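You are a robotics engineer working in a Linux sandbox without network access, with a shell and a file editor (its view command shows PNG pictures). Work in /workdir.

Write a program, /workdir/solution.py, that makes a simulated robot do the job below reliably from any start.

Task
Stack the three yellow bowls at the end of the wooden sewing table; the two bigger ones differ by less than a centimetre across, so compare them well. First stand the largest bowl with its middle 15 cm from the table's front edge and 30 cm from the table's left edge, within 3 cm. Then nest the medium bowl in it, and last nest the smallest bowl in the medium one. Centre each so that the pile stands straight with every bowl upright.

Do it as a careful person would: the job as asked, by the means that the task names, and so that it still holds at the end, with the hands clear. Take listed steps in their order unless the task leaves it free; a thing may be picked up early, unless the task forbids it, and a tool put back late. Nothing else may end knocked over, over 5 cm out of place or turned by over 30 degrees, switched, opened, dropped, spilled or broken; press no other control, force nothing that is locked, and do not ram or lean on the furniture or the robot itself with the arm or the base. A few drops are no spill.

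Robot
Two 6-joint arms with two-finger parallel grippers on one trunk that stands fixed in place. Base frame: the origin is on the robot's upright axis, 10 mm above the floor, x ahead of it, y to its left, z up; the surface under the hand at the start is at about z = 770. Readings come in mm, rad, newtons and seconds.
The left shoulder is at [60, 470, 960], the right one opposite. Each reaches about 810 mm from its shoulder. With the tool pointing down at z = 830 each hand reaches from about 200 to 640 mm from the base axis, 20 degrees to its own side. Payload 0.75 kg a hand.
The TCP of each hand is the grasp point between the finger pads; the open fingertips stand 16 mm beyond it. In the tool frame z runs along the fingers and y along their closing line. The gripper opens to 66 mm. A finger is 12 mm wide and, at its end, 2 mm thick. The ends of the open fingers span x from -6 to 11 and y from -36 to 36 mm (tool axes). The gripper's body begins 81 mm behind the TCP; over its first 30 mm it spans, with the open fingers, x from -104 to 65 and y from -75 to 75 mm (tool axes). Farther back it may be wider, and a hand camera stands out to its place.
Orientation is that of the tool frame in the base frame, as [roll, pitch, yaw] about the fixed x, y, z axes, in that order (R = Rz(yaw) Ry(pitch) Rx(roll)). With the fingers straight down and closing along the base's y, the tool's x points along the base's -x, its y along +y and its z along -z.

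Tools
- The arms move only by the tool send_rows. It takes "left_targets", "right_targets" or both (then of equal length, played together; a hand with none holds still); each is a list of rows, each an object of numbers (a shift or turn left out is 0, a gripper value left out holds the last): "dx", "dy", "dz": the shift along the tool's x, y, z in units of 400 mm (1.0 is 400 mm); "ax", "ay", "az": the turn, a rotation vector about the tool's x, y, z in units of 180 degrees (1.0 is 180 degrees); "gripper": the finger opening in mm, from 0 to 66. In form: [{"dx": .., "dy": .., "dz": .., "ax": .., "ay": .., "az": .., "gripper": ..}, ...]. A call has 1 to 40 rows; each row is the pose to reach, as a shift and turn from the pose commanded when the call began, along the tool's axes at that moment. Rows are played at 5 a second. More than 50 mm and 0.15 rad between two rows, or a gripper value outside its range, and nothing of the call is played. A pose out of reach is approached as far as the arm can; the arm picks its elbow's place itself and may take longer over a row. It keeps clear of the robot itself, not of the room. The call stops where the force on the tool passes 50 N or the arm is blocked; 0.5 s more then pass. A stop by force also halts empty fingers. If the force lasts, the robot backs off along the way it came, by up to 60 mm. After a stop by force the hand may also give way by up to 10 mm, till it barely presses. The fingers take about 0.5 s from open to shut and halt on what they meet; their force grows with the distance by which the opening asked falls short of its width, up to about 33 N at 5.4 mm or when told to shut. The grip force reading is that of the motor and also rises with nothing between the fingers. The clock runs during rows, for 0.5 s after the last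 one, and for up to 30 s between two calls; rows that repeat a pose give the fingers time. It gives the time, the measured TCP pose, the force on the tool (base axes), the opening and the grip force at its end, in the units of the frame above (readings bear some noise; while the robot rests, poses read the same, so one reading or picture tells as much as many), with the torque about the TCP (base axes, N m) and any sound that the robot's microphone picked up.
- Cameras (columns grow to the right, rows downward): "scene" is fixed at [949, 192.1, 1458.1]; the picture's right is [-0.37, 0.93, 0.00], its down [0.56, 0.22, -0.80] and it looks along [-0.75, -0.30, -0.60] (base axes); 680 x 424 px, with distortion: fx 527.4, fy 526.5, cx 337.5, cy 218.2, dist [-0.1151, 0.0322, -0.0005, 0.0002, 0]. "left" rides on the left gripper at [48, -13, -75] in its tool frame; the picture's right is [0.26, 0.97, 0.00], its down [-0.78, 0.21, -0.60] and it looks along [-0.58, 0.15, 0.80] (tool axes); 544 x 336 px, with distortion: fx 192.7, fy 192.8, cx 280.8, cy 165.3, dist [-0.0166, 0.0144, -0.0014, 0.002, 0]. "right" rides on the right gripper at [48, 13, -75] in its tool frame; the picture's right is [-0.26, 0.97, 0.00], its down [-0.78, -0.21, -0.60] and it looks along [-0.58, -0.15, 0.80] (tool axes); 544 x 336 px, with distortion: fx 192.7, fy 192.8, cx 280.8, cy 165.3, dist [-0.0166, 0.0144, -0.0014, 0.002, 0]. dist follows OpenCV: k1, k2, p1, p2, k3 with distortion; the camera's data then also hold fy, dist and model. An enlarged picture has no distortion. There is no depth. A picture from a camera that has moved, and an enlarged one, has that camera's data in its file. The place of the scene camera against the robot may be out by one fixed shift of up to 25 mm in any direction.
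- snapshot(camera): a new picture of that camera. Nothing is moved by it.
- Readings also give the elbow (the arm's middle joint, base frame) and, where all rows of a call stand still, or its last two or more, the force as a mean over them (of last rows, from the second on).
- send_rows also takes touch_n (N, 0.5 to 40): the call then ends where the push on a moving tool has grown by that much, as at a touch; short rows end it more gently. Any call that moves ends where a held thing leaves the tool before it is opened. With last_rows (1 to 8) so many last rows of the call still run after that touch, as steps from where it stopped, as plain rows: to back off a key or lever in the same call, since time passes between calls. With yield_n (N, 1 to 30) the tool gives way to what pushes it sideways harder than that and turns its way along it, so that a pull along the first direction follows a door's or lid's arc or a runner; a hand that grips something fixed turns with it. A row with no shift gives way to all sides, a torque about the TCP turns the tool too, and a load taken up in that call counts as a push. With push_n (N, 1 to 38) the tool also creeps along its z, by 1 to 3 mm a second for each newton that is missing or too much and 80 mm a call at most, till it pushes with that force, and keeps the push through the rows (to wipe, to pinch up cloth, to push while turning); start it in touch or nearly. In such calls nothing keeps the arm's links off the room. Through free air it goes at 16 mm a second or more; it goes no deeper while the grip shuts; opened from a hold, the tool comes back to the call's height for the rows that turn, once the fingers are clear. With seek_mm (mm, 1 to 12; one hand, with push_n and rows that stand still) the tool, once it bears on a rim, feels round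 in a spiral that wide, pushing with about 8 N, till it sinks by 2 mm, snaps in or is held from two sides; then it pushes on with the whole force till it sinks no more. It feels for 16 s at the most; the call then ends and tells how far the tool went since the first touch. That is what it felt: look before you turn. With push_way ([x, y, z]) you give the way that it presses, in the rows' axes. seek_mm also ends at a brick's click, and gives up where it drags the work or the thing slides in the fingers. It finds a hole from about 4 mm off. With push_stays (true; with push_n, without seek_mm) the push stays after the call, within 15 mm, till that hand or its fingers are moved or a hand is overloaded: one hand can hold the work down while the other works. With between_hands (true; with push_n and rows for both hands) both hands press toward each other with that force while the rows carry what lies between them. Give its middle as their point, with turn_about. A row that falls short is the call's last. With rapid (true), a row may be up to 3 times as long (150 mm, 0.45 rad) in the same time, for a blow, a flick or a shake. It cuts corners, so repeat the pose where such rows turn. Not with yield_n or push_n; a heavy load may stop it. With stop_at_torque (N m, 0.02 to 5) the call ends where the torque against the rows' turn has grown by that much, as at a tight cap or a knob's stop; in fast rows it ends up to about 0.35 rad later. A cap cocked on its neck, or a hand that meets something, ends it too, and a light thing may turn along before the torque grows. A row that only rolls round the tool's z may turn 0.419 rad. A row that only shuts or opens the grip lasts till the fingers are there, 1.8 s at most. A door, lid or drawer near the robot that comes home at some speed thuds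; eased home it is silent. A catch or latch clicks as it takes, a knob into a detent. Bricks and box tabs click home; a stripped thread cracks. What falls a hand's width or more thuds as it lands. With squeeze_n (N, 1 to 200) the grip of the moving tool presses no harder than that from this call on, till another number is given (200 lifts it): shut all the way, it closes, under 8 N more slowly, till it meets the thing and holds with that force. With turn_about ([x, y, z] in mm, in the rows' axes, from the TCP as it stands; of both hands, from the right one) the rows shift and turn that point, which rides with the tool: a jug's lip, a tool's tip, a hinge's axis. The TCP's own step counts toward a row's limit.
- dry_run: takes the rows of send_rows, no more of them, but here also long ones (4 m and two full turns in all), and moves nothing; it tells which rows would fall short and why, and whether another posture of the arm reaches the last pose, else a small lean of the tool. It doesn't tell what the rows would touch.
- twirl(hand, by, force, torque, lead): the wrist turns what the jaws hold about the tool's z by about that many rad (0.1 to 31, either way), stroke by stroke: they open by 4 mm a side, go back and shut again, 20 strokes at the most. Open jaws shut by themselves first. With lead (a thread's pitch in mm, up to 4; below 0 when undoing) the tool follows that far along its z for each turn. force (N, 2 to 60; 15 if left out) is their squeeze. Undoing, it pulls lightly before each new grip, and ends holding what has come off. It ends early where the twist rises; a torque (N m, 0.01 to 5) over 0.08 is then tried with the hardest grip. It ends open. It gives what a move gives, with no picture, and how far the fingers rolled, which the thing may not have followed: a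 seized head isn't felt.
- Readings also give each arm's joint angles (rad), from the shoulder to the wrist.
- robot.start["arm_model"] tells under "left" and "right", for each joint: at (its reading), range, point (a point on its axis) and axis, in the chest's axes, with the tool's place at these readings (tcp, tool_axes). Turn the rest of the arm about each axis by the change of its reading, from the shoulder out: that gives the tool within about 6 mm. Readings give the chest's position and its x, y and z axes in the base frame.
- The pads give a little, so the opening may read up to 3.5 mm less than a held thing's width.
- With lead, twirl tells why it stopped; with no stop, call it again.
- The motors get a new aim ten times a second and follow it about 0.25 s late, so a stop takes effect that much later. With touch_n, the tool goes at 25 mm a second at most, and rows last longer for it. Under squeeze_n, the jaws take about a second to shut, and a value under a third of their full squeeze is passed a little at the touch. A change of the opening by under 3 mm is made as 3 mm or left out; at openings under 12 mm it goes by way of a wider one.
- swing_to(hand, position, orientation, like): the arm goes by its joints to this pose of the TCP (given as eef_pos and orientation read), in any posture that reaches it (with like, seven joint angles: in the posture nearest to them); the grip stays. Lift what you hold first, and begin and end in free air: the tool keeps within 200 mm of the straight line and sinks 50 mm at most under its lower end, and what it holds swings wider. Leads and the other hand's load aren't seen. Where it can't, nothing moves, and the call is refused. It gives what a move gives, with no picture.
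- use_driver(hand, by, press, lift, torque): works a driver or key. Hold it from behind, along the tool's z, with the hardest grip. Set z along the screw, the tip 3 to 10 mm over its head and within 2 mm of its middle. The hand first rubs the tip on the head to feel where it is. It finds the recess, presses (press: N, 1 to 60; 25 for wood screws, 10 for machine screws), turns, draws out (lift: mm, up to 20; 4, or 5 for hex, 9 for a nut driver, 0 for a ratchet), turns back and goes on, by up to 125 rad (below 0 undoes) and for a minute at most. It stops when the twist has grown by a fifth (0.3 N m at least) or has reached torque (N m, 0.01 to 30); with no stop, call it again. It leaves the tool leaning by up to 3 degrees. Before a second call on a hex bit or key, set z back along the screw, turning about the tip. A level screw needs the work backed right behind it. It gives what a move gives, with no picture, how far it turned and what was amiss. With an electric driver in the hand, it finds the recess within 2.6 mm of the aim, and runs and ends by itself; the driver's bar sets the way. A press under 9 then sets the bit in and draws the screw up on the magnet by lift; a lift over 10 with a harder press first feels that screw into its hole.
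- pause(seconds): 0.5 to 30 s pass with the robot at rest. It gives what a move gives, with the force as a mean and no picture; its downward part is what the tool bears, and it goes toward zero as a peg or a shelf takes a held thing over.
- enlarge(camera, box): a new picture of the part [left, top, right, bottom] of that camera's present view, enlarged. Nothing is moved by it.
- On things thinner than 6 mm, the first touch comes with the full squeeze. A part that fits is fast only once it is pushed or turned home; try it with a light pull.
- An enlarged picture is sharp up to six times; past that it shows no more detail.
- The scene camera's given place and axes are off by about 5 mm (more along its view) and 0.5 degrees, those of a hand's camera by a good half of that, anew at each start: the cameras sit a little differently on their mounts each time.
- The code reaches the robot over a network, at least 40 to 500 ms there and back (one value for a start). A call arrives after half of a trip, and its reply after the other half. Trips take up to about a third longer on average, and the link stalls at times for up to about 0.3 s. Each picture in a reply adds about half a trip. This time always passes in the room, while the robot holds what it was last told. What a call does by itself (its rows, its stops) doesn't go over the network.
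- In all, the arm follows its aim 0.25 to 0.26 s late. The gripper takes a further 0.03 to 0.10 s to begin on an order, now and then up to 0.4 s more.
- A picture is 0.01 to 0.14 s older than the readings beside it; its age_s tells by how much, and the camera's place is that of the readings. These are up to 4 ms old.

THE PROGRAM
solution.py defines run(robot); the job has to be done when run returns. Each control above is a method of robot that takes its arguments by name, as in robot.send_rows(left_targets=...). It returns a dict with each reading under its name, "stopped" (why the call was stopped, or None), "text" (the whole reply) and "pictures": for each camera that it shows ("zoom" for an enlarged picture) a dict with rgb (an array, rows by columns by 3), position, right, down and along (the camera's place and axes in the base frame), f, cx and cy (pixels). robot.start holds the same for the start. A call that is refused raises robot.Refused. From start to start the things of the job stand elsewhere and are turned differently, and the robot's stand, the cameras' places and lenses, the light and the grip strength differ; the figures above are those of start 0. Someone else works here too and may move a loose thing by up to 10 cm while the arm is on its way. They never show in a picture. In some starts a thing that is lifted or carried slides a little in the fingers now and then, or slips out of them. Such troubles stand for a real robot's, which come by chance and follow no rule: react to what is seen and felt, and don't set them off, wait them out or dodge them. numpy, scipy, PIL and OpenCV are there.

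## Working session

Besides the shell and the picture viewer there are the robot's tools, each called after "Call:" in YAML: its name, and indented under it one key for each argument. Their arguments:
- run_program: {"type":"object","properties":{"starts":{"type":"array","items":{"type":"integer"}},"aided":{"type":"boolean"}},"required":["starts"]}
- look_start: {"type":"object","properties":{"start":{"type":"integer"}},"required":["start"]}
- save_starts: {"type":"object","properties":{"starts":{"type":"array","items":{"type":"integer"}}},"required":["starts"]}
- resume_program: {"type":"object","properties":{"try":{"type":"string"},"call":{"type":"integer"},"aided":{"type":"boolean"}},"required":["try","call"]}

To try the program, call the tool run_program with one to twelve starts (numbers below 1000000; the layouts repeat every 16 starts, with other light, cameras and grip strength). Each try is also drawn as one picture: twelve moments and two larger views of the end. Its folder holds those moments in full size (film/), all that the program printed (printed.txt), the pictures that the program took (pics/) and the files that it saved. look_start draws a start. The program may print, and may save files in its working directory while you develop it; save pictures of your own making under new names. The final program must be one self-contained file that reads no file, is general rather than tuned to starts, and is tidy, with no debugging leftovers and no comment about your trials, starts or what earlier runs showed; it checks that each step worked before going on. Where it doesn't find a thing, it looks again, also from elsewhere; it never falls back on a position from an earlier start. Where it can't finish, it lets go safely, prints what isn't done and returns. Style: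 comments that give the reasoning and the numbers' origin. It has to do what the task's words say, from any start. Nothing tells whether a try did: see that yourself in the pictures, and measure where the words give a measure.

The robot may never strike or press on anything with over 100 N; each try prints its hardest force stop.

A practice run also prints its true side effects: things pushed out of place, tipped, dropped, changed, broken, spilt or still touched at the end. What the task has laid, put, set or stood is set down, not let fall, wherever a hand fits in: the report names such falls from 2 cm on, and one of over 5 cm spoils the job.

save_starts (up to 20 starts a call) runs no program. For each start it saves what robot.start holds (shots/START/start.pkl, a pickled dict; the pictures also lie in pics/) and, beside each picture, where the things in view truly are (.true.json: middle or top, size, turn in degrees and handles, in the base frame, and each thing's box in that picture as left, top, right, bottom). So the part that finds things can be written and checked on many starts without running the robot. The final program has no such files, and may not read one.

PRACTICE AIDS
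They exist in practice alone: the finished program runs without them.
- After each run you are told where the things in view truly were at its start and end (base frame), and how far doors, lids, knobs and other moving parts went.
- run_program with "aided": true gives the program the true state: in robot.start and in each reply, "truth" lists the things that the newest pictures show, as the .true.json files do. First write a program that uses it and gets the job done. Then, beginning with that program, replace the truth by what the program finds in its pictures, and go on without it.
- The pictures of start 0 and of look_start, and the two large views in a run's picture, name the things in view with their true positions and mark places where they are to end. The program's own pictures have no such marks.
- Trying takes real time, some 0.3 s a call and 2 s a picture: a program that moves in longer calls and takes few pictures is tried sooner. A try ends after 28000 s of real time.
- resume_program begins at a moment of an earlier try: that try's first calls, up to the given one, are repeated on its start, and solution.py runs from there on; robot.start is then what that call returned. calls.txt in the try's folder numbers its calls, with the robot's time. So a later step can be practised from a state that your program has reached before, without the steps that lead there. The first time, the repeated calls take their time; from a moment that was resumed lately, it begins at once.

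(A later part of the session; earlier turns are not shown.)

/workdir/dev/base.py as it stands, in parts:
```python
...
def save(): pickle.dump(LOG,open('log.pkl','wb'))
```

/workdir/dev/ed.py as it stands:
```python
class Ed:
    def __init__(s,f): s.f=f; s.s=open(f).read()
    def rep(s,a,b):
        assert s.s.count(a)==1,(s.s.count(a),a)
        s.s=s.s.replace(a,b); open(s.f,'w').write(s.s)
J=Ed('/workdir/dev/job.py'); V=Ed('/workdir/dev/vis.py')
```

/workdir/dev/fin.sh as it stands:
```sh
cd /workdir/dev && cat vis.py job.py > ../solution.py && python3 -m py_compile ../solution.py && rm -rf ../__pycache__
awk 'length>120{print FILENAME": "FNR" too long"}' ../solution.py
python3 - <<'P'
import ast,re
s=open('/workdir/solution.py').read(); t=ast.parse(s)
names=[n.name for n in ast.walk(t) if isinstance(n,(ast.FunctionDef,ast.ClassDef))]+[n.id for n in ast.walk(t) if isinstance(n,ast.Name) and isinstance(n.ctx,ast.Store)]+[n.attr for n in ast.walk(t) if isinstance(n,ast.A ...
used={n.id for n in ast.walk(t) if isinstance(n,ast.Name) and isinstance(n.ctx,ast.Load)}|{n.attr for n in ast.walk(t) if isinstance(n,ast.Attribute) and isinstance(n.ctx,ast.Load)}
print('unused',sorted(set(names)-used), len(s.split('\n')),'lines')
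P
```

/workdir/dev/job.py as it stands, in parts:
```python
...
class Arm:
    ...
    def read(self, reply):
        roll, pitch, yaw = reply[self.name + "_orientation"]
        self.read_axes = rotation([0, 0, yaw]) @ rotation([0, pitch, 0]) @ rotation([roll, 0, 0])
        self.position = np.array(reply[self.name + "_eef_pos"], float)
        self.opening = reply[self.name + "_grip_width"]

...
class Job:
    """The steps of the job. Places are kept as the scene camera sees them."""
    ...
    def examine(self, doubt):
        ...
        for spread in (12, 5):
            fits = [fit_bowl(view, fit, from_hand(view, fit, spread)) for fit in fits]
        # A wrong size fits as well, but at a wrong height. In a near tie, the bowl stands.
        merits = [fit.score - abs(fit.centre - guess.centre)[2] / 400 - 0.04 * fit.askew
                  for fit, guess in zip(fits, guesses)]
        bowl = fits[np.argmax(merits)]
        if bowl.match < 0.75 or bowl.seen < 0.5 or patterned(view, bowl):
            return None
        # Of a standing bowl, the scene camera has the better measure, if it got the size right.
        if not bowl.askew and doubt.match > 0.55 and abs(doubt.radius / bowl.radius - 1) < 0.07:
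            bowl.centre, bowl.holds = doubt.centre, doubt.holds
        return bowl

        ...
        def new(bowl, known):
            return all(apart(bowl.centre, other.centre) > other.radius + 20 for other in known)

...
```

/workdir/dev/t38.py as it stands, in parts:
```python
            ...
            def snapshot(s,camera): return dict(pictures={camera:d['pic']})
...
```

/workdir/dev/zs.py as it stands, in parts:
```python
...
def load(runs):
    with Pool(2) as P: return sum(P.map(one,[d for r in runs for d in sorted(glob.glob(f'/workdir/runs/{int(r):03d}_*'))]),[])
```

View /workdir/dev/m631.png

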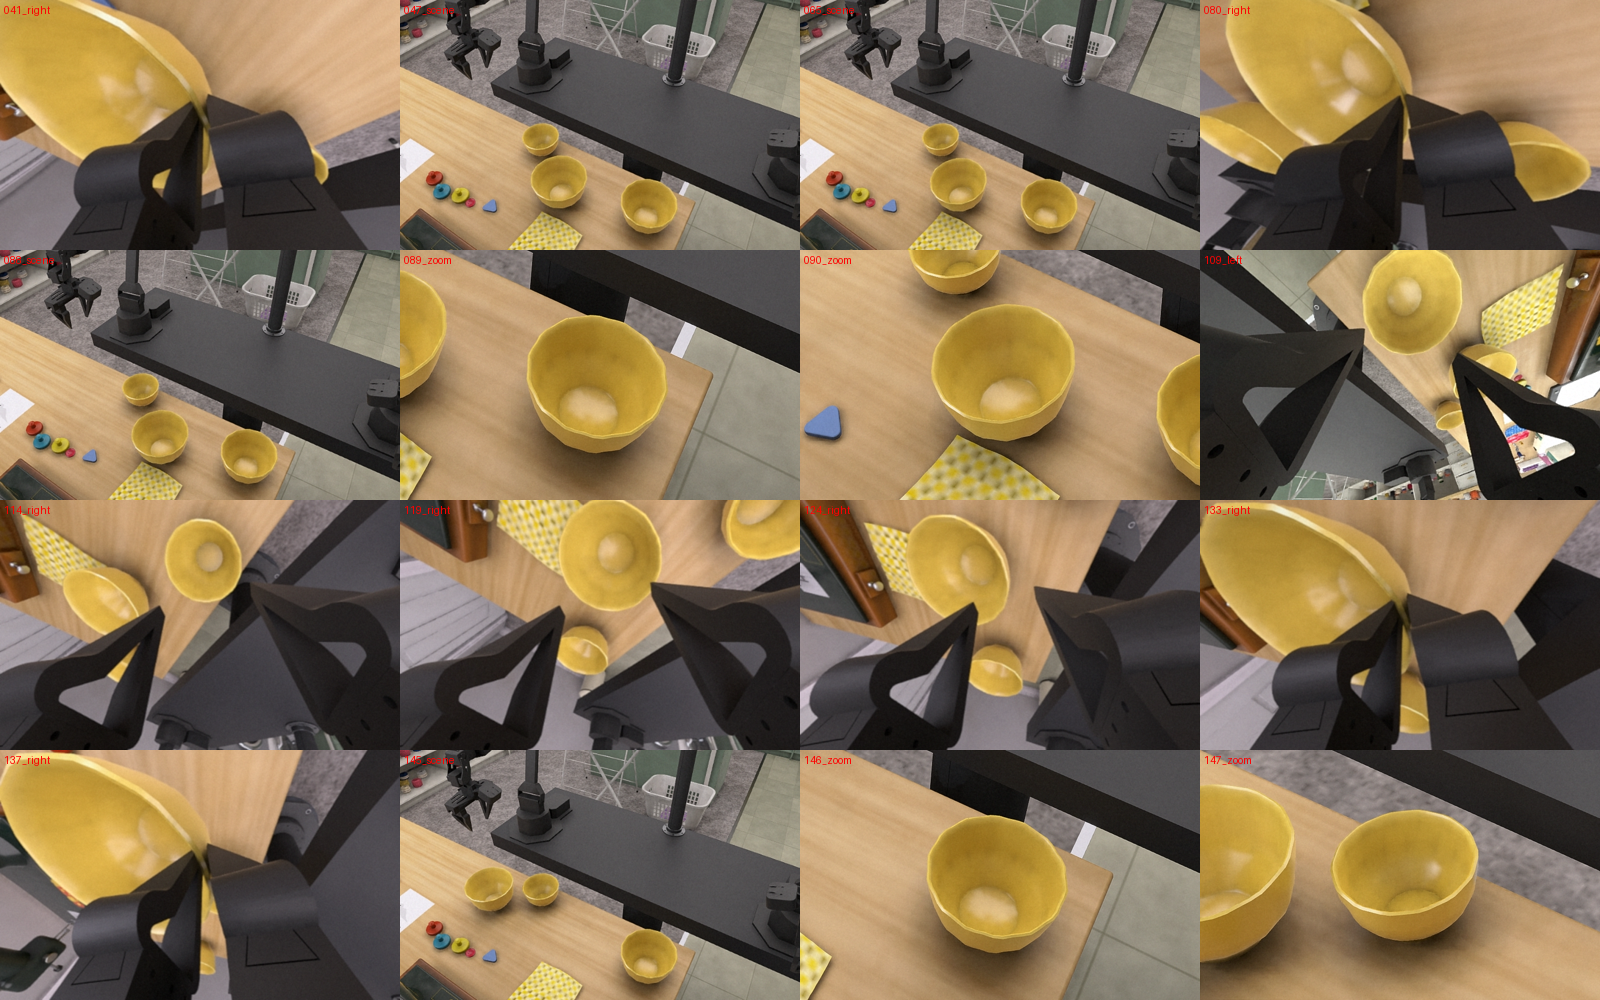

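```bash
cd /workdir/dev; python3 - <<'E'
from ed import *
J.rep("""        # Of a standing bowl, the scene camera has the better measure, if it got the size right.
        if not bowl.askew and doubt.match > 0.55 and abs(doubt.radius / bowl.radius - 1) < 0.07:
            bowl.centre, bowl.holds = doubt.centre, doubt.holds
""","""        # Of a standing bowl, the scene camera has the better measure, if it got the size about right.
        # Its radius counts a tenth: enough to rank two doubtful bowls, too little to outrank a sure one.
        if not bowl.askew and doubt.match > 0.55 and abs(doubt.radius / bowl.radius - 1) < 0.07:
            bowl.centre, bowl.holds = doubt.centre, doubt.holds
            bowl.radius += 0.1 * (doubt.radius - bowl.radius)
""")
E
cat mkrun.py; cat mk.sh; sed -n 1,200p wrap.py | cut -c1-170 | tail -60
```

```text
# usage: mkrun.py run:start [pre.py] ; builds a solution that goes on with the job from a resumed moment
import pickle,re,sys,numpy as np
from rp import rundir
d=rundir(sys.argv[1]); L=pickle.load(open(d+'/log.pkl','rb')); yaw=pickle.load(open('goals.pkl','rb'))[int(d.split('start')[-1])%16][1]
v=[float(x) for x in re.findall(r'-?\d+\.?\d*',[l for l in open(d+'/log.txt') if l.startswith('SURVEY')][0])]
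pre=open(sys.argv[2]).read() if len(sys.argv)>2 else ''
open('../solution.py','w').write(''.join(open(f).read() for f in('vis.py','job.py','wrap.py'))+f'''
MODEL={L[0][2]['arm_model']!r}
_ji=Job.__init__
def _j(s,robot):
    _ji(s,robot); s.goal=np.array({v[:3]}); s.table=s.goal[2]; s.radii={v[3:6]}; s.scene_shift=np.array({v[6:9]}); s.edges=rotation({float(yaw)}*UP).T[:2]
    s.watched=[s.goal+[x,y,50] for x,y in((0,0),(0,190),(-80,-200),(80,-190))]
Job.__init__=_j
_lk=Arm.look
Arm.look=lambda s,table=None:_lk(s,{v[2]} if s.wood is None else table)
{pre}
_r2=run
def run(robot):
    st=dict(robot.pause(seconds=0.5)); st['arm_model']=MODEL; st['pictures']=robot.snapshot(camera='scene')['pictures']
    class R:
        start=st; replay=None
        def __getattr__(s,n): return getattr(robot,n)
    _r2(R())
''')
cd /workdir/dev && cat vis.py job.py wrap.py > ../solution.py && python3 -m py_compile ../solution.py && rm -rf ../__pycache__
    f = sys._getframe(1)
    while f.f_code.co_name.startswith('<'): f = f.f_back
    who = f.f_code.co_name
    FITS.append(dict(n=STATE['n'], who=who, view=view, guess=guess, fit=b, pos=view.position.copy(), axes=view.axes.copy(), freedoms=freedoms, T=dict(STATE['T'])))
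    s = ''
    if STATE['T']:
        mid = b.centre - b.axis * (HEIGHT * b.radius / 2 - 0.75)
        t = min(STATE['T'].values(), key=lambda t: np.linalg.norm(mid - t['centre']) + 15 * abs((t['size'][0] + t['size'][1]) / 4 - b.radius))
        s = f"{t['name'][0]} err {mid - t['centre']}"
    if who == 'fit' and guess.match > 0 and f.f_back.f_code.co_name == 'inspect_load': who = 'load'
    if who not in ('find_bowls', 'seek_bowl', 'examine', 'fit', 'best_fit'):
        print(f"   {STATE['n']:3d} fit {who} {b.centre} R{b.radius:.1f} tilt {np.degrees(b.axis[:2])} d {b.centre-guess.centre} m{b.match:.2f} s{b.seen:.2f}", s)
    return b
_run = run
def run(robot):
    real = getattr(robot, 'replay', None) is not True
    keep = sys.stdout
    if real: sys.stdout = open('log.txt', 'w')
    try: _run(Spy(robot))
    except Exception: print(traceback.format_exc())
    if real:
        sys.stdout.close(); sys.stdout = keep
        pickle.dump(LOG, open('log.pkl', 'wb'))
        print(''.join(l for l in open('log.txt') if l[0].isalpha())[-600:])
_survey = Job.survey
def _s(self, *a, **k):
    r = _survey(self, *a, **k); print('SURVEY goal', self.goal, 'radii', np.array(self.radii), 'shift', self.scene_shift); return r
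Job.survey = _s
_fc = find_corner
def find_corner(*a):
    r = _fc(*a); print('      corner goal', r[0] + 150 * r[1][0] - 300 * r[1][1], round(r[2])); return r
_il = Arm.inspect_load
def inspect_load(self, *a, **k):
    r = _il(self, *a, **k); print(f'      depth {(self.load.centre - [0, 0, TIP]) @ self.load.axis:.0f}'); return r
Arm.inspect_load = inspect_load
_vi = View.__init__
def _v(self, picture, *a, **k):
    _vi(self, picture, *a, **k); self.rgb = picture['rgb']
View.__init__ = _v
_rel = Arm.release
def release(self):
    if STATE['T']: self.robot.snapshot(camera=self.name)
    return _rel(self)
Arm.release = release
_ts = Job.take_stock
def _t(self):
    r = _ts(self); print('      stock', [(b.centre[:2].round().astype(int).tolist(), round(b.radius, 1), b.holds, bool(b.tipped)) for b in r]); return r
Job.take_stock = _t
_sb = seek_bowl
def seek_bowl(v, g):
    b = _sb(v, g); print(f"   {STATE['n']:3d} fit seek {b.centre} R{b.radius:.1f} tilt {np.degrees(b.axis[:2])} d {b.centre-g.centre} m{b.match:.2f} s{b.seen:.2f}"); retu
_ex = Job.examine
def _e(self, g):
    b = _ex(self, g); print("    examine None") if b is None else print(f"   {STATE['n']:3d} fit examine {b.centre} R{b.radius:.1f} axis {100*b.axis} d {b.centre-g.centre
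Job.examine = _e
_fk = find_cocked
def find_cocked(*a):
    b = _fk(*a)
    if b: print(f"   {STATE['n']:3d} cocked {b.centre} R{b.radius:.1f} axis {100*b.axis} m{b.match:.2f} s{b.seen:.2f}")
    return b
```

```bash
cd /workdir/dev; python3 - <<'E'
import pickle,glob
st=pickle.load(open('/workdir/shots/39/start.pkl','rb'))
open('../solution.py','w').write(''.join(open(f).read() for f in('vis.py','job.py','wrap.py'))+f'''
MODEL={st['arm_model']!r}
_st=Job.step
ONCE=[]
def _step(s):
    if s.radii and len(ONCE)<2: ONCE.append(1); s.setbacks[:]=['a','b','c']
    return _st(s)
Job.step=_step
_r2=run
def run(robot):
    st=dict(robot.pause(seconds=0.5)); st['arm_model']=MODEL; st['pictures']=robot.snapshot(camera='scene')['pictures']
    class R:
        start=st; replay=None
        def __getattr__(s,n): return getattr(robot,n)
    _r2(R())
''')
E
```

```text
(no output)
```

Call:
resume_program:
  try: "060_start631"
  call: 73
  aided: true

```text
start 631: the program ran to its end; ended at 365 s after 151 calls; force stops 0; side effects: none; picture: runs/061_start631/film.png
truly, at the start (base frame, mm): large bowl middle [466.0, -230.0, 818.0], turned 91.0 degrees; medium bowl middle [355.0, 153.0, 816.0], turned -83.0 degrees; small bowl middle [302.0, -246.0, 806.0], turned -70.0 degrees; marking chalk middle [557.0, -239.0, 777.0], turned -130.0 degrees; coat button middle [577.0, -298.0, 775.0], turned 115.0 degrees; pattern weight middle [578.0, -339.0, 792.0], turned 91.0 degrees; pattern weight middle [599.0, -398.0, 792.0], turned 91.0 degrees; hem piece middle [569.0, -36.0, 773.0], its own corners [[654.0, -109.0, 773.0], [655.0, 29.0, 774.0], [488.0, 33.0, 774.0], [487.0, -104.0, 774.0]], 100% lying open; pattern weight middle [580.0,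 -459.0, 792.0], turned 91.0 degrees
truly, at the end (base frame, mm): large bowl middle [389.0, -42.0, 818.0], turned 113.0 degrees; sewing table top top [511.0, -1140.0, 773.0], turned -89.0 degrees; medium bowl middle [389.0, -42.0, 825.0], turned -90.0 degrees; small bowl middle [391.0, -38.0, 821.0], turned -113.0 degrees; pattern weight middle [580.0, -459.0, 792.0], turned 91.0 degrees; pattern weight middle [578.0, -339.0, 792.0], turned 91.0 degrees; pattern weight middle [599.0, -398.0, 792.0], turned 91.0 degrees; coat button middle [577.0, -298.0, 775.0], turned 115.0 degrees; marking chalk middle [557.0, -239.0, 777.0], turned -130.0 degrees; tracing sheet middle [602.0, -618.0, 773.0], its own corners [[694.0, -687.0, 773.0], [691.0, -547.0, 773.0], [511.0, -550.0, 773.0], [514.0, -690.0, 773.0]], 100% lying open
truly, parts that move: hand crank machine crank turns from 0 (shut) to 360 (open) degrees: 0 at the start, 0 to 0 on the way, 0 at the end; hand crank machine bobbin drawer slides from 0 (shut) to 55 (open) mm: 0 at the start, 0 to 0 on the way, 0 at the end; hand crank machine needle bar slides from 0 (shut) to 24 (open) mm: 0 at the start, 0 to 0 on the way, 0 at the end; hand crank machine presser foot slides from 0 (shut) to 13 (open) mm: 0 at the start, 0 to 0 on the way, 0 at the end; hand crank machine foot lever turns from 0 (shut) to 50 (open) degrees: 0 at the start, 0 to 0 on the way, 0 at the end; hand crank machine feed dog slides from -3 (shut) to 3 (open) mm: 0 at the start, 0 to 0 on the way, 0 at the end
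SURVEY goal [386.9 -40.5 770.4] radii [77.1 73.3 58.3] shift [ 1.8  1.9 -5.7]
Done: the three bowls stand nested at their place.
```

```bash
cd /workdir; grep -E "stock \[|fit examine|Setback|clear_away|pick<.* n1[0-9]|Done" runs/061_start631/log.txt | cut -c1-150 | head -30; sh dev/fin.sh; diff solution.py dev/old/final_v4.py; grep -nE "open\(|pickle|truth|import " solution.py
```

```text
      stock [([431, -76], 76.7, 0, False), ([360, 153], 73.0, 0, False), ([308, -246], 58.0, 0, False)]
      stock [([431, -76], 76.7, 0, False), ([360, 153], 73.0, 0, False), ([308, -246], 57.9, 0, False)]
    39 fit examine [359.3 154.5 856.9] R75.0 axis [ -2.9  -0.9 100. ] d [0. 0. 0.] m1.00 s0.83
    43 fit examine [431.  -75.9 861.3] R75.4 axis [ 3.5 -1.9 99.9] d [0. 0. 0.] m0.95 s0.92
    47 fit examine [ 307.5 -247.   839.2] R58.3 axis [ -1.1   2.2 100. ] d [0. 0. 0.] m0.94 s1.00
      stock [([431, -76], 75.4, 0, False), ([359, 155], 75.0, 0, False), ([307, -247], 58.3, 0, False)]
 49 t196 r pick<stand n15 at [ 336 -114  963] err [ 0.3 -3.1 -5.4] w44.2 F[ -9 -14  -3]   
    88 fit examine [359.3 154.4 857. ] R75.0 axis [ -2.1   1.  100. ] d [0. 0. 0.] m1.00 s0.81
    92 fit examine [388.5 -40.1 861.4] R75.4 axis [ 3.7 -0.7 99.9] d [0. 0. 0.] m0.96 s0.93
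    96 fit examine [ 307.5 -247.   839.2] R58.3 axis [  0.1   2.  100. ] d [0. 0. 0.] m0.96 s1.00
      stock [([389, -40], 75.4, 0, False), ([359, 154], 75.0, 0, False), ([308, -247], 58.3, 0, False)]
 98 t286 l pick<nest n10 at [294 233 967] err [-1.2  1.9 -4.3] w44.2 F[-8 10 -1]   
      stock [([394, -44], 76.8, 1, False), ([308, -247], 58.3, 0, False)]
125 t328 r pick<nest n17 at [ 308 -335  955] err [ 0.8 -2.5  1. ] w43.5 F[ 1 -1  8]   
      stock [([394, -42], 76.7, 2, False)]
Done: the three bowls stand nested at their place.
unused ['_', '__init__', 'run'] 1150 lines
859,860c859
<         # Of a standing bowl, the scene camera has the better measure, if it got the size about right.
<         # Its radius counts a tenth: enough to rank two doubtful bowls, too little to outrank a sure one.
---
>         # Of a standing bowl, the scene camera has the better measure, if it got the size right.
863d861
<             bowl.radius += 0.1 * (doubt.radius - bowl.radius)
15:import cv2
16:import numpy as np
17:from scipy.ndimage import gaussian_filter1d, maximum_filter1d
18:from scipy.optimize import least_squares
```

Call:
run_program:
  starts: [704,705,706,707,708,709,710,711,712,713,714,715]

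```text
start 704: the program ran to its end; ended at 143 s after 100 calls; force stops 0; side effects: none; picture: runs/062_start704/film.png
truly, at the start (base frame, mm): large bowl middle [476.0, -225.0, 816.0], turned 89.0 degrees; medium bowl middle [402.0, 156.0, 814.0], turned -141.0 degrees; small bowl middle [315.0, -245.0, 804.0], turned 105.0 degrees; marking chalk middle [567.0, -238.0, 774.0], turned 48.0 degrees; hem piece middle [587.0, -36.0, 771.0], its own corners [[669.0, -111.0, 771.0], [675.0, 26.0, 771.0], [509.0, 37.0, 771.0], [502.0, -100.0, 772.0]], 100% lying open; coat button middle [584.0, -298.0, 772.0], turned 112.0 degrees; pattern weight middle [583.0, -338.0, 789.0], turned 89.0 degrees; presser feet drawer middle [421.0, 26.0, 625.0], slid to 55.1 (shut 0.0, open 328.0)
truly, at the end (base frame, mm): large bowl middle [406.0, -36.0, 816.0], turned 87.0 degrees; medium bowl middle [406.0, -36.0, 823.0], turned -145.0 degrees; small bowl middle [403.0, -35.0, 819.0], turned 65.0 degrees; pattern weight middle [581.0, -458.0, 789.0], turned 89.0 degrees; pattern weight middle [583.0, -338.0, 789.0], turned 89.0 degrees; pattern weight middle [602.0, -399.0, 789.0], turned 89.0 degrees; coat button middle [584.0, -298.0, 772.0], turned 112.0 degrees; marking chalk middle [567.0, -238.0, 774.0], turned 48.0 degrees; tracing sheet middle [597.0, -618.0, 770.0], its own corners [[685.0, -691.0, 770.0], [688.0, -551.0, 770.0], [508.0, -546.0, 770.0], [505.0, -686.0, 771.0]], 100% lying open
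truly, parts that move: presser feet drawer slides from 0 (shut) to 328 (open) mm: 55.1 at the start, 55.1 to 55.1 on the way, 55.1 at the end; hand crank machine crank turns from 0 (shut) to 360 (open) degrees: 0 at the start, 0 to 0 on the way, 0 at the end; hand crank machine bobbin drawer slides from 0 (shut) to 55 (open) mm: 0 at the start, 0 to 0 on the way, 0 at the end; light pad key slides from 0 (shut) to 3 (open) mm: -0 at the start, -0 to -0 on the way, -0 at the end
Done: the three bowls stand nested at their place.

start 705: the program ran to its end; ended at 281 s after 174 calls; force stops 0; side effects: none; picture: runs/062_start705/film.png
truly, at the start (base frame, mm): large bowl middle [504.0, -138.0, 832.0], turned 95.0 degrees; medium bowl middle [383.0, 243.0, 830.0], turned -1.0 degrees; small bowl middle [339.0, -162.0, 821.0], turned 122.0 degrees; marking chalk middle [596.0, -141.0, 792.0], turned -126.0 degrees; coat button middle [620.0, -196.0, 791.0], turned -62.0 degrees; hem piece middle [594.0, 63.0, 789.0], its own corners [[683.0, -4.0, 789.0], [675.0, 134.0, 790.0], [508.0, 127.0, 790.0], [516.0, -11.0, 790.0]], 100% lying open; pattern weight middle [623.0, -238.0, 807.0], turned 95.0 degrees; pattern weight middle [648.0, -296.0, 807.0], turned 95.0 degrees
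truly, at the end (base frame, mm): large bowl middle [403.0, 43.0, 832.0], turned 98.0 degrees; medium bowl middle [403.0, 43.0, 839.0], turned 72.0 degrees; small bowl middle [405.0, 47.0, 835.0], turned 70.0 degrees; pattern weight middle [634.0, -358.0, 807.0], turned 95.0 degrees; pattern weight middle [648.0, -296.0, 807.0], turned 95.0 degrees; pattern weight middle [623.0, -238.0, 807.0], turned 95.0 degrees; tracing sheet middle [667.0, -516.0, 789.0], its own corners [[763.0, -578.0, 789.0], [751.0, -438.0, 789.0], [572.0, -454.0, 789.0], [584.0, -593.0, 789.0]], 100% lying open
truly, parts that move: hand crank machine bobbin drawer slides from 0 (shut) to 55 (open) mm: 0 at the start, 0 to 0 on the way, 0 at the end; hand crank machine foot lever turns from 0 (shut) to 50 (open) degrees: 0 at the start, 0 to 0 on the way, 0 at the end; hand crank machine presser foot slides from 0 (shut) to 13 (open) mm: 0 at the start, 0 to 0 on the way, 0 at the end; hand crank machine needle bar slides from 0 (shut) to 24 (open) mm: 0 at the start, 0 to 0 on the way, 0 at the end; hand crank machine feed dog slides from -3 (shut) to 3 (open) mm: 0 at the start, 0 to 0 on the way, 0 at the end
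Setback: the bowl is not where it was seen last.
Setback: the bowl has slid toward the fingertips.
Setback: the bowl is not in the fingers.
Setback: the bowl is not in the fingers.
Done: the three bowls stand nested at their place.

start 706: the program ran to its end; ended at 155 s after 101 calls; force stops 0; side effects: none; picture: runs/062_start706/film.png
truly, at the start (base frame, mm): large bowl middle [448.0, -263.0, 826.0], turned 88.0 degrees; sewing table top top [451.0, -1173.0, 781.0], turned -92.0 degrees; medium bowl middle [358.0, 126.0, 824.0], turned -3.0 degrees; small bowl middle [299.0, -238.0, 815.0], turned 88.0 degrees; marking chalk middle [539.0, -276.0, 785.0], turned -132.0 degrees; coat button middle [556.0, -334.0, 784.0], turned 112.0 degrees; pattern weight middle [555.0, -376.0, 800.0], turned 88.0 degrees; hem piece middle [561.0, -73.0, 782.0], its own corners [[642.0, -150.0, 782.0], [649.0, -12.0, 782.0], [483.0, 0.0, 782.0], [475.0, -138.0, 783.0]], 100% lying open; pattern weight middle [573.0, -437.0, 800.0], turned 88.0 degrees; thread spool middle [779.0, -233.0, 1068.0], turned -179.0 degrees; pattern weight middle [551.0, -496.0, 800.0], turned 88.0 degrees
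truly, at the end (base frame, mm): large bowl middle [370.0, -74.0, 826.0], turned 116.0 degrees; sewing table top top [451.0, -1173.0, 781.0], turned -92.0 degrees; medium bowl middle [370.0, -74.0, 833.0], turned -12.0 degrees; small bowl middle [371.0, -70.0, 829.0], turned 65.0 degrees; pattern weight middle [551.0, -496.0, 800.0], turned 88.0 degrees; pattern weight middle [555.0, -376.0, 800.0], turned 88.0 degrees; pattern weight middle [573.0, -437.0, 800.0], turned 88.0 degrees; coat button middle [556.0, -334.0, 784.0], turned 112.0 degrees; marking chalk middle [539.0, -276.0, 785.0], turned -132.0 degrees; tracing sheet middle [567.0, -656.0, 782.0], its own corners [[654.0, -729.0, 781.0], [659.0, -589.0, 781.0], [479.0, -584.0, 781.0], [475.0, -724.0, 782.0]], 100% lying open
truly, parts that move: hand crank machine crank turns from 0 (shut) to 360 (open) degrees: 0 at the start, 0 to 0 on the way, 0 at the end; presser feet drawer slides from 0 (shut) to 328 (open) mm: 33.3 at the start, 33.3 to 33.3 on the way, 33.3 at the end; hand crank machine bobbin drawer slides from 0 (shut) to 55 (open) mm: 0 at the start, 0 to 0 on the way, 0 at the end; light pad key slides from 0 (shut) to 3 (open) mm: -0 at the start, -0 to -0 on the way, -0 at the end
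Done: the three bowls stand nested at their place.

start 707: the program ran to its end; ended at 210 s after 133 calls; force stops 0; side effects: none; picture: runs/062_start707/film.png
truly, at the start (base frame, mm): large bowl middle [532.0, -122.0, 818.0], turned 95.0 degrees; medium bowl middle [394.0, 255.0, 816.0], turned 126.0 degrees; small bowl middle [368.0, -194.0, 807.0], turned -148.0 degrees; quilt square middle [691.0, -718.0, 775.0], its own corners [[771.0, -790.0, 776.0], [762.0, -643.0, 775.0], [615.0, -648.0, 775.0], [624.0, -795.0, 775.0]], 100% lying open; hem piece middle [621.0, 79.0, 775.0], its own corners [[711.0, 12.0, 775.0], [702.0, 150.0, 776.0], [535.0, 142.0, 775.0], [544.0, 5.0, 776.0]], 100% lying open
truly, at the end (base frame, mm): large bowl middle [438.0, 68.0, 818.0], turned 92.0 degrees; medium bowl middle [438.0, 68.0, 825.0], turned 118.0 degrees; small bowl middle [440.0, 72.0, 821.0], turned 170.0 degrees; pattern weight middle [661.0, -342.0, 793.0], turned 95.0 degrees
truly, parts that move: hand crank machine crank turns from 0 (shut) to 360 (open) degrees: 0 at the start, 0 to 0 on the way, 0 at the end; hand crank machine bobbin drawer slides from 0 (shut) to 55 (open) mm: 0 at the start, 0 to 0 on the way, 0 at the end; hand crank machine presser foot slides from 0 (shut) to 13 (open) mm: 0 at the start, 0 to 0 on the way, 0 at the end
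Setback: the bowl is not where it was seen last.
Done: the three bowls stand nested at their place.

start 708: the program ran to its end; ended at 169 s after 114 calls; force stops 0; side effects: none; picture: runs/062_start708/film.png
truly, at the start (base frame, mm): large bowl middle [493.0, -201.0, 833.0], turned 85.0 degrees; sewing table top top [445.0, -1110.0, 790.0], turned -95.0 degrees; medium bowl middle [434.0, 200.0, 831.0], turned -60.0 degrees; small bowl middle [336.0, -181.0, 822.0], turned 3.0 degrees; marking chalk middle [583.0, -219.0, 794.0], turned -135.0 degrees; coat button middle [597.0, -279.0, 792.0], turned -72.0 degrees; pattern weight middle [593.0, -320.0, 809.0], turned 85.0 degrees; pattern weight middle [608.0, -381.0, 809.0], turned 85.0 degrees; pattern weight middle [583.0, -439.0, 809.0], turned 85.0 degrees; hem piece middle [616.0, -18.0, 790.0], its own corners [[693.0, -99.0, 790.0], [708.0, 38.0, 791.0], [542.0, 59.0, 791.0], [527.0, -77.0, 792.0]], 100% lying open
truly, at the end (base frame, mm): large bowl middle [429.0, -5.0, 833.0], turned 105.0 degrees; sewing table top top [445.0, -1110.0, 790.0], turned -95.0 degrees; medium bowl middle [429.0, -5.0, 840.0], turned -48.0 degrees; small bowl middle [429.0, -6.0, 836.0], turned -37.0 degrees; pattern weight middle [583.0, -439.0, 809.0], turned 85.0 degrees; pattern weight middle [608.0, -381.0, 809.0], turned 85.0 degrees; pattern weight middle [593.0, -320.0, 809.0], turned 85.0 degrees; tracing sheet middle [589.0, -600.0, 790.0], its own corners [[673.0, -678.0, 790.0], [685.0, -538.0, 790.0], [506.0, -523.0, 790.0], [494.0, -662.0, 790.0]], 100% lying open; coat button middle [597.0, -279.0, 792.0], turned -72.0 degrees; marking chalk middle [583.0, -219.0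, 794.0], turned -135.0 degrees
truly, parts that move: hand crank machine crank turns from 0 (shut) to 360 (open) degrees: 0 at the start, 0 to 0 on the way, 0 at the end; hand crank machine bobbin drawer slides from 0 (shut) to 55 (open) mm: 0 at the start, 0 to 0 on the way, 0 at the end; hand crank machine feed dog slides from -3 (shut) to 3 (open) mm: 0 at the start, 0 to 0 on the way, 0 at the end; hand crank machine foot lever turns from 0 (shut) to 50 (open) degrees: 0 at the start, 0 to 0 on the way, 0 at the end; hand crank machine presser foot slides from 0 (shut) to 13 (open) mm: 0 at the start, 0 to 0 on the way, 0 at the end
Setback: the bowl is not where it was seen last.
Done: the three bowls stand nested at their place.

start 709: the program ran to its end; ended at 155 s after 114 calls; force stops 0; side effects: none; picture: runs/062_start709/film.png
truly, at the start (base frame, mm): large bowl middle [487.0, -152.0, 834.0], turned 91.0 degrees; sewing table top top [534.0, -1061.0, 788.0], turned -89.0 degrees; medium bowl middle [377.0, 230.0, 832.0], turned 109.0 degrees; small bowl middle [322.0, -202.0, 822.0], turned -104.0 degrees; marking chalk middle [579.0, -161.0, 792.0], turned -129.0 degrees; coat button middle [599.0, -219.0, 790.0], turned -65.0 degrees; pattern weight middle [599.0, -260.0, 807.0], turned 91.0 degrees; hem piece middle [590.0, 43.0, 789.0], its own corners [[675.0, -30.0, 789.0], [676.0, 108.0, 789.0], [509.0, 112.0, 789.0], [508.0, -25.0, 790.0]], 100% lying open; pattern weight middle [621.0, -319.0, 807.0], turned 91.0 degrees; pattern weight middle [602.0, -380.0, 807.0], turned 91.0 degrees
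truly, at the end (base frame, mm): large bowl middle [400.0, 35.0, 834.0], turned 93.0 degrees; sewing table top top [534.0, -1061.0, 788.0], turned -89.0 degrees; medium bowl middle [400.0, 35.0, 841.0], turned 93.0 degrees; small bowl middle [402.0, 36.0, 837.0], turned -138.0 degrees; pattern weight middle [602.0, -380.0, 807.0], turned 91.0 degrees; pattern weight middle [621.0, -319.0, 807.0], turned 91.0 degrees; tracing sheet middle [625.0, -539.0, 789.0], its own corners [[716.0, -608.0, 788.0], [713.0, -468.0, 788.0], [533.0, -471.0, 788.0], [536.0, -611.0, 789.0]], 100% lying open; pattern weight middle [599.0, -260.0, 807.0], turned 91.0 degrees; coat button middle [599.0, -219.0, 790.0], turned -65.0 degrees
truly, parts that move: hand crank machine crank turns from 0 (shut) to 360 (open) degrees: 0 at the start, 0 to 0 on the way, 0 at the end; light pad key slides from 0 (shut) to 3 (open) mm: -0 at the start, -0 to -0 on the way, -0 at the end; hand crank machine bobbin drawer slides from 0 (shut) to 55 (open) mm: 0 at the start, 0 to 0 on the way, 0 at the end
Setback: the bowl is not where it was seen last.
Done: the three bowls stand nested at their place.

start 710: the program ran to its end; ended at 170 s after 124 calls; force stops 0; side effects: none; picture: runs/062_start710/film.png
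truly, at the start (base frame, mm): large bowl middle [473.0, -211.0, 829.0], turned 84.0 degrees; sewing table top top [402.0, -1118.0, 784.0], turned -96.0 degrees; medium bowl middle [442.0, 195.0, 827.0], turned -168.0 degrees; small bowl middle [322.0, -179.0, 818.0], turned 87.0 degrees; marking chalk middle [562.0, -231.0, 788.0], turned 43.0 degrees; coat button middle [574.0, -292.0, 787.0], turned -73.0 degrees; pattern weight middle [570.0, -332.0, 803.0], turned 84.0 degrees; hem piece middle [600.0, -31.0, 785.0], its own corners [[674.0, -114.0, 785.0], [693.0, 23.0, 786.0], [528.0, 48.0, 786.0], [509.0, -88.0, 786.0]], 100% lying open; pattern weight middle [583.0, -394.0, 803.0], turned 84.0 degrees
truly, at the end (base frame, mm): large bowl middle [409.0, -13.0, 829.0], turned 99.0 degrees; sewing table top top [402.0, -1118.0, 784.0], turned -96.0 degrees; medium bowl middle [409.0, -13.0, 839.0], turned 167.0 degrees; small bowl middle [409.0, -17.0, 835.0], turned 71.0 degrees; pattern weight middle [557.0, -451.0, 803.0], turned 84.0 degrees; pattern weight middle [583.0, -394.0, 803.0], turned 84.0 degrees; pattern weight middle [570.0, -332.0, 803.0], turned 84.0 degrees; tracing sheet middle [559.0, -613.0, 785.0], its own corners [[641.0, -692.0, 785.0], [656.0, -553.0, 785.0], [477.0, -533.0, 785.0], [462.0, -672.0, 785.0]], 100% lying open; coat button middle [574.0, -292.0, 787.0], turned -73.0 degrees; marking chalk middle [562.0, -231.0, 788.0], turned 43.0 degrees
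truly, parts that move: hand crank machine crank turns from 0 (shut) to 360 (open) degrees: 0 at the start, 0 to 0 on the way, 0 at the end; hand crank machine bobbin drawer slides from 0 (shut) to 55 (open) mm: 0 at the start, 0 to 0 on the way, 0 at the end; light pad key slides from 0 (shut) to 3 (open) mm: -0 at the start, -0 to -0 on the way, -0 at the end; hand crank machine needle bar slides from 0 (shut) to 24 (open) mm: 0 at the start, 0 to 0 on the way, 0 at the end; hand crank machine foot lever turns from 0 (shut) to 50 (open) degrees: 0 at the start, 0 to 0 on the way, 0 at the end; hand crank machine feed dog slides from -3 (shut) to 3 (open) mm: 0 at the start, 0 to 0 on the way, 0 at the end; hand crank machine presser foot slides from 0 (shut) to 13 (open) mm: 0 at the start, 0 to 0 on the way, 0 at the end
Setback: the bowl is not where it was seen last.
Done: the three bowls stand nested at their place.

start 711: the program ran to its end; ended at 131 s after 101 calls; force stops 0; side effects: none; picture: runs/062_start711/film.png
truly, at the start (base frame, mm): large bowl middle [466.0, -230.0, 818.0], turned 91.0 degrees; medium bowl middle [355.0, 153.0, 816.0], turned -83.0 degrees; small bowl middle [302.0, -246.0, 806.0], turned -70.0 degrees; marking chalk middle [557.0, -239.0, 777.0], turned -130.0 degrees; coat button middle [577.0, -298.0, 775.0], turned 115.0 degrees; pattern weight middle [578.0, -339.0, 792.0], turned 91.0 degrees; hem piece middle [569.0, -36.0, 773.0], its own corners [[654.0, -109.0, 773.0], [655.0, 29.0, 774.0], [488.0, 33.0, 774.0], [487.0, -104.0, 774.0]], 100% lying open; pattern weight middle [599.0, -398.0, 792.0], turned 91.0 degrees; pattern weight middle [580.0, -459.0, 792.0], turned 91.0 degrees
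truly, at the end (base frame, mm): large bowl middle [383.0, -41.0, 818.0], turned 91.0 degrees; sewing table top top [511.0, -1140.0, 773.0], turned -89.0 degrees; medium bowl middle [383.0, -41.0, 825.0], turned -88.0 degrees; small bowl middle [385.0, -37.0, 821.0], turned -114.0 degrees; pattern weight middle [580.0, -459.0, 792.0], turned 91.0 degrees; pattern weight middle [578.0, -339.0, 792.0], turned 91.0 degrees; pattern weight middle [599.0, -398.0, 792.0], turned 91.0 degrees; coat button middle [577.0, -298.0, 775.0], turned 115.0 degrees; marking chalk middle [557.0, -239.0, 777.0], turned -130.0 degrees; tracing sheet middle [602.0, -618.0, 773.0], its own corners [[694.0, -687.0, 773.0], [691.0, -547.0, 773.0], [511.0, -550.0, 773.0], [514.0, -690.0, 773.0]], 100% lying open
truly, parts that move: hand crank machine bobbin drawer slides from 0 (shut) to 55 (open) mm: 0 at the start, 0 to 0 on the way, 0 at the end
Done: the three bowls stand nested at their place.

start 712: the program ran to its end; ended at 174 s after 101 calls; force stops 0; side effects: none; picture: runs/062_start712/film.png
truly, at the start (base frame, mm): large bowl middle [512.0, -182.0, 821.0], turned 84.0 degrees; medium bowl middle [476.0, 222.0, 819.0], turned -68.0 degrees; small bowl middle [365.0, -146.0, 809.0], turned 84.0 degrees; marking chalk middle [601.0, -202.0, 779.0], turned -137.0 degrees; coat button middle [614.0, -263.0, 777.0], turned 107.0 degrees; pattern weight middle [610.0, -303.0, 794.0], turned 84.0 degrees; hem piece middle [638.0, -2.0, 775.0], its own corners [[713.0, -85.0, 776.0], [732.0, 52.0, 776.0], [567.0, 77.0, 776.0], [548.0, -60.0, 777.0]], 100% lying open
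truly, at the end (base frame, mm): large bowl middle [512.0, -182.0, 821.0], turned 84.0 degrees; sewing table top top [445.0, -1090.0, 775.0], turned -96.0 degrees; medium bowl middle [476.0, 222.0, 819.0], turned -68.0 degrees; small bowl middle [365.0, -146.0, 809.0], turned 84.0 degrees
truly, parts that move: hand crank machine crank turns from 0 (shut) to 360 (open) degrees: 0 at the start, 0 to 0 on the way, 0 at the end; hand crank machine needle bar slides from 0 (shut) to 24 (open) mm: 0 at the start, 0 to 0 on the way, 0 at the end; hand crank machine bobbin drawer slides from 0 (shut) to 55 (open) mm: 0 at the start, 0 to 0 on the way, 0 at the end; hand crank machine presser foot slides from 0 (shut) to 13 (open) mm: 0 at the start, 0 to 0 on the way, 0 at the end
Setback: the bowl is not where it was seen last.
Setback: the bowl is not where it was seen last.
Setback: the bowl is not where it was seen last.
Setback: the left arm fell short (no reason given).
Setback: the bowl is not where it was seen last.
Setback: the bowl is not where it was seen last.
Not done: the large bowl was last seen 86 mm from its place; no bowl is nested.

start 713: the program ran to its end; ended at 155 s after 119 calls; force stops 0; side effects: none; picture: runs/062_start713/film.png
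truly, at the start (base frame, mm): large bowl middle [463.0, -224.0, 833.0], turned 84.0 degrees; sewing table top top [395.0, -1132.0, 788.0], turned -96.0 degrees; medium bowl middle [418.0, 176.0, 831.0], turned 27.0 degrees; small bowl middle [307.0, -180.0, 822.0], turned -178.0 degrees; marking chalk middle [552.0, -244.0, 792.0], turned -137.0 degrees; pattern weight middle [560.0, -345.0, 807.0], turned 84.0 degrees; coat button middle [564.0, -305.0, 790.0], turned 107.0 degrees; pattern weight middle [574.0, -407.0, 807.0], turned 84.0 degrees; pattern weight middle [547.0, -464.0, 807.0], turned 84.0 degrees; hand crank machine crank middle [779.0, -372.0, 995.0], turned to 0.0 degrees (shut 0.0, open 360.0); hem piece middle [589.0, -44.0, 789.0], its own corners [[664.0, -126.0, 789.0], [683.0, 10.0, 789.0], [518.0, 35.0, 789.0], [499.0, -101.0, 790.0]], 100% lying open; thread spool middle [795.0, -219.0, 1075.0], turned 177.0 degrees
truly, at the end (base frame, mm): large bowl middle [398.0, -22.0, 833.0], turned 104.0 degrees; sewing table top top [395.0, -1132.0, 788.0], turned -96.0 degrees; medium bowl middle [398.0, -22.0, 840.0], turned -3.0 degrees; small bowl middle [400.0, -20.0, 836.0], turned 140.0 degrees; pattern weight middle [547.0, -464.0, 807.0], turned 84.0 degrees; pattern weight middle [574.0, -407.0, 807.0], turned 84.0 degrees; pattern weight middle [560.0, -345.0, 807.0], turned 84.0 degrees; coat button middle [564.0, -305.0, 790.0], turned 107.0 degrees; tracing sheet middle [550.0, -625.0, 789.0], its own corners [[632.0, -705.0, 788.0], [647.0, -565.0, 788.0], [468.0, -546.0, 788.0], [453.0, -685.0, 789.0]], 100% lying open; marking chalk middle [552.0, -244.0, 792.0], turned -137.0 degrees
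truly, parts that move: hand crank machine crank turns from 0 (shut) to 360 (open) degrees: 0 at the start, 0 to 0 on the way, 0 at the end; presser feet drawer slides from 0 (shut) to 328 (open) mm: 27.4 at the start, 27.4 to 27.4 on the way, 27.4 at the end; hand crank machine bobbin drawer slides from 0 (shut) to 55 (open) mm: 0 at the start, 0 to 0 on the way, 0 at the end; light pad key slides from 0 (shut) to 3 (open) mm: -0 at the start, -0 to -0 on the way, -0 at the end; hand crank machine foot lever turns from 0 (shut) to 50 (open) degrees: 0 at the start, 0 to 0 on the way, 0 at the end; hand crank machine feed dog slides from -3 (shut) to 3 (open) mm: 0 at the start, 0 to 0 on the way, 0 at the end; hand crank machine presser foot slides from 0 (shut) to 13 (open) mm: 0 at the start, 0 to 0 on the way, 0 at the end
Setback: the bowl is not in the fingers.
Done: the three bowls stand nested at their place.

start 714: the program ran to its end; ended at 144 s after 103 calls; force stops 0; side effects: none; picture: runs/062_start714/film.png
truly, at the start (base frame, mm): large bowl middle [508.0, -205.0, 825.0], turned 89.0 degrees; sewing table top top [529.0, -1115.0, 780.0], turned -91.0 degrees; medium bowl middle [411.0, 189.0, 823.0], turned -120.0 degrees; small bowl middle [346.0, -181.0, 813.0], turned 70.0 degrees; marking chalk middle [599.0, -216.0, 784.0], turned 49.0 degrees
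truly, at the end (base frame, mm): large bowl middle [433.0, -10.0, 825.0], turned 111.0 degrees; medium bowl middle [433.0, -10.0, 831.0], turned -121.0 degrees; small bowl middle [433.0, -11.0, 828.0], turned 31.0 degrees
truly, parts that move: hand crank machine crank turns from 0 (shut) to 360 (open) degrees: 0 at the start, 0 to 0 on the way, 0 at the end; hand crank machine bobbin drawer slides from 0 (shut) to 55 (open) mm: 0 at the start, 0 to 0 on the way, 0 at the end; hand crank machine foot lever turns from 0 (shut) to 50 (open) degrees: 0 at the start, 0 to 0 on the way, 0 at the end; hand crank machine presser foot slides from 0 (shut) to 13 (open) mm: 0 at the start, 0 to 0 on the way, 0 at the end
Done: the three bowls stand nested at their place.

start 715: the program ran to its end; ended at 139 s after 100 calls; force stops 0; side effects: none; picture: runs/062_start715/film.png
truly, at the start (base frame, mm): large bowl middle [473.0, -244.0, 819.0], turned 86.0 degrees; sewing table top top [434.0, -1154.0, 773.0], turned -94.0 degrees; medium bowl middle [413.0, 121.0, 817.0], turned 169.0 degrees; small bowl middle [310.0, -228.0, 807.0], turned -163.0 degrees; marking chalk middle [563.0, -261.0, 777.0], turned -135.0 degrees; pattern weight middle [574.0, -362.0, 792.0], turned 86.0 degrees; coat button middle [577.0, -322.0, 775.0], turned 109.0 degrees; pattern weight middle [590.0, -423.0, 792.0], turned 86.0 degrees; pattern weight middle [565.0, -482.0, 792.0], turned 86.0 degrees; hem piece middle [594.0, -60.0, 774.0], its own corners [[671.0, -140.0, 774.0], [685.0, -3.0, 774.0], [520.0, 17.0, 774.0], [506.0, -120.0, 775.0]], 100% lying open; thread spool middle [805.0, -229.0, 1060.0], turned 178.0 degrees; hand crank machine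 crank middle [793.0, -382.0, 980.0], turned to 0.0 degrees (shut 0.0, open 360.0)
truly, at the end (base frame, mm): large bowl middle [404.0, -46.0, 819.0], turned 88.0 degrees; sewing table top top [434.0, -1154.0, 773.0], turned -94.0 degrees; medium bowl middle [404.0, -46.0, 826.0], turned 164.0 degrees; small bowl middle [404.0, -45.0, 822.0], turned 166.0 degrees; pattern weight middle [565.0, -482.0, 792.0], turned 86.0 degrees; pattern weight middle [574.0, -362.0, 792.0], turned 86.0 degrees; pattern weight middle [590.0, -423.0, 792.0], turned 86.0 degrees; coat button middle [577.0, -322.0, 775.0], turned 109.0 degrees; marking chalk middle [563.0, -261.0, 777.0], turned -135.0 degrees; tracing sheet middle [573.0, -643.0, 773.0], its own corners [[658.0, -719.0, 773.0], [668.0, -580.0, 773.0], [489.0, -566.0, 773.0], [478.0, -706.0, 774.0]], 100% lying open
truly, parts that move: hand crank machine crank turns from 0 (shut) to 360 (open) degrees: 0 at the start, 0 to 0 on the way, 0 at the end; light pad key slides from 0 (shut) to 3 (open) mm: -0 at the start, -0 to -0 on the way, -0 at the end; hand crank machine bobbin drawer slides from 0 (shut) to 55 (open) mm: 0 at the start, 0 to 0 on the way, 0 at the end; zippers drawer slides from 0 (shut) to 328 (open) mm: 36.8 at the start, 36.8 to 36.8 on the way, 36.8 at the end; hand crank machine needle bar slides from 0 (shut) to 24 (open) mm: 0 at the start, 0 to 0 on the way, 0 at the end; hand crank machine foot lever turns from 0 (shut) to 50 (open) degrees: 0 at the start, 0 to 0 on the way, 0 at the end; hand crank machine presser foot slides from 0 (shut) to 13 (open) mm: 0 at the start, 0 to 0 on the way, 0 at the end
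Done: the three bowls stand nested at their place.
```

```bash
cd /workdir; cp solution.py dev/old/final_v5.py; cp dev/job.py dev/old/job_v5.py; cp dev/vis.py dev/old/vis_v5.py; python3 - <<'E'
from PIL import Image, ImageDraw
import glob
F=sorted(glob.glob('runs/062_start712/pics/*.png'))
print(' '.join(f.split('/')[-1][:-4] for f in F))
W,H=400,250
im=Image.new('RGB',(4*W,5*H))
for i,f in enumerate(F[3:23]):
    t=Image.open(f).convert('RGB').resize((W,H)); ImageDraw.Draw(t).text((4,4),f.split('/')[-1],fill='red'); im.paste(t,(i%4*W,i//4*H))
im.save('dev/m712.png')
E
```

```text
000_left 000_right 000_scene 004_scene 005_zoom 006_zoom 007_zoom 009_right 013_left 016_left 018_left 020_scene 021_zoom 022_zoom 023_zoom 024_scene 030_scene 031_zoom 032_zoom 033_zoom 037_right 041_scene 042_zoom 043_zoom 044_zoom 048_right 052_scene 053_zoom 054_zoom 055_zoom 059_right 063_scene 064_zoom 065_zoom 066_zoom 070_scene 071_zoom 072_zoom 073_zoom 077_scene 078_zoom 079_zoom 080_zoom 084_left 089_right 096_right 102_scene 103_zoom 104_zoom 105_zoom 108_right 112_scene 113_zoom 114_zoom 115_zoom 118_right
```

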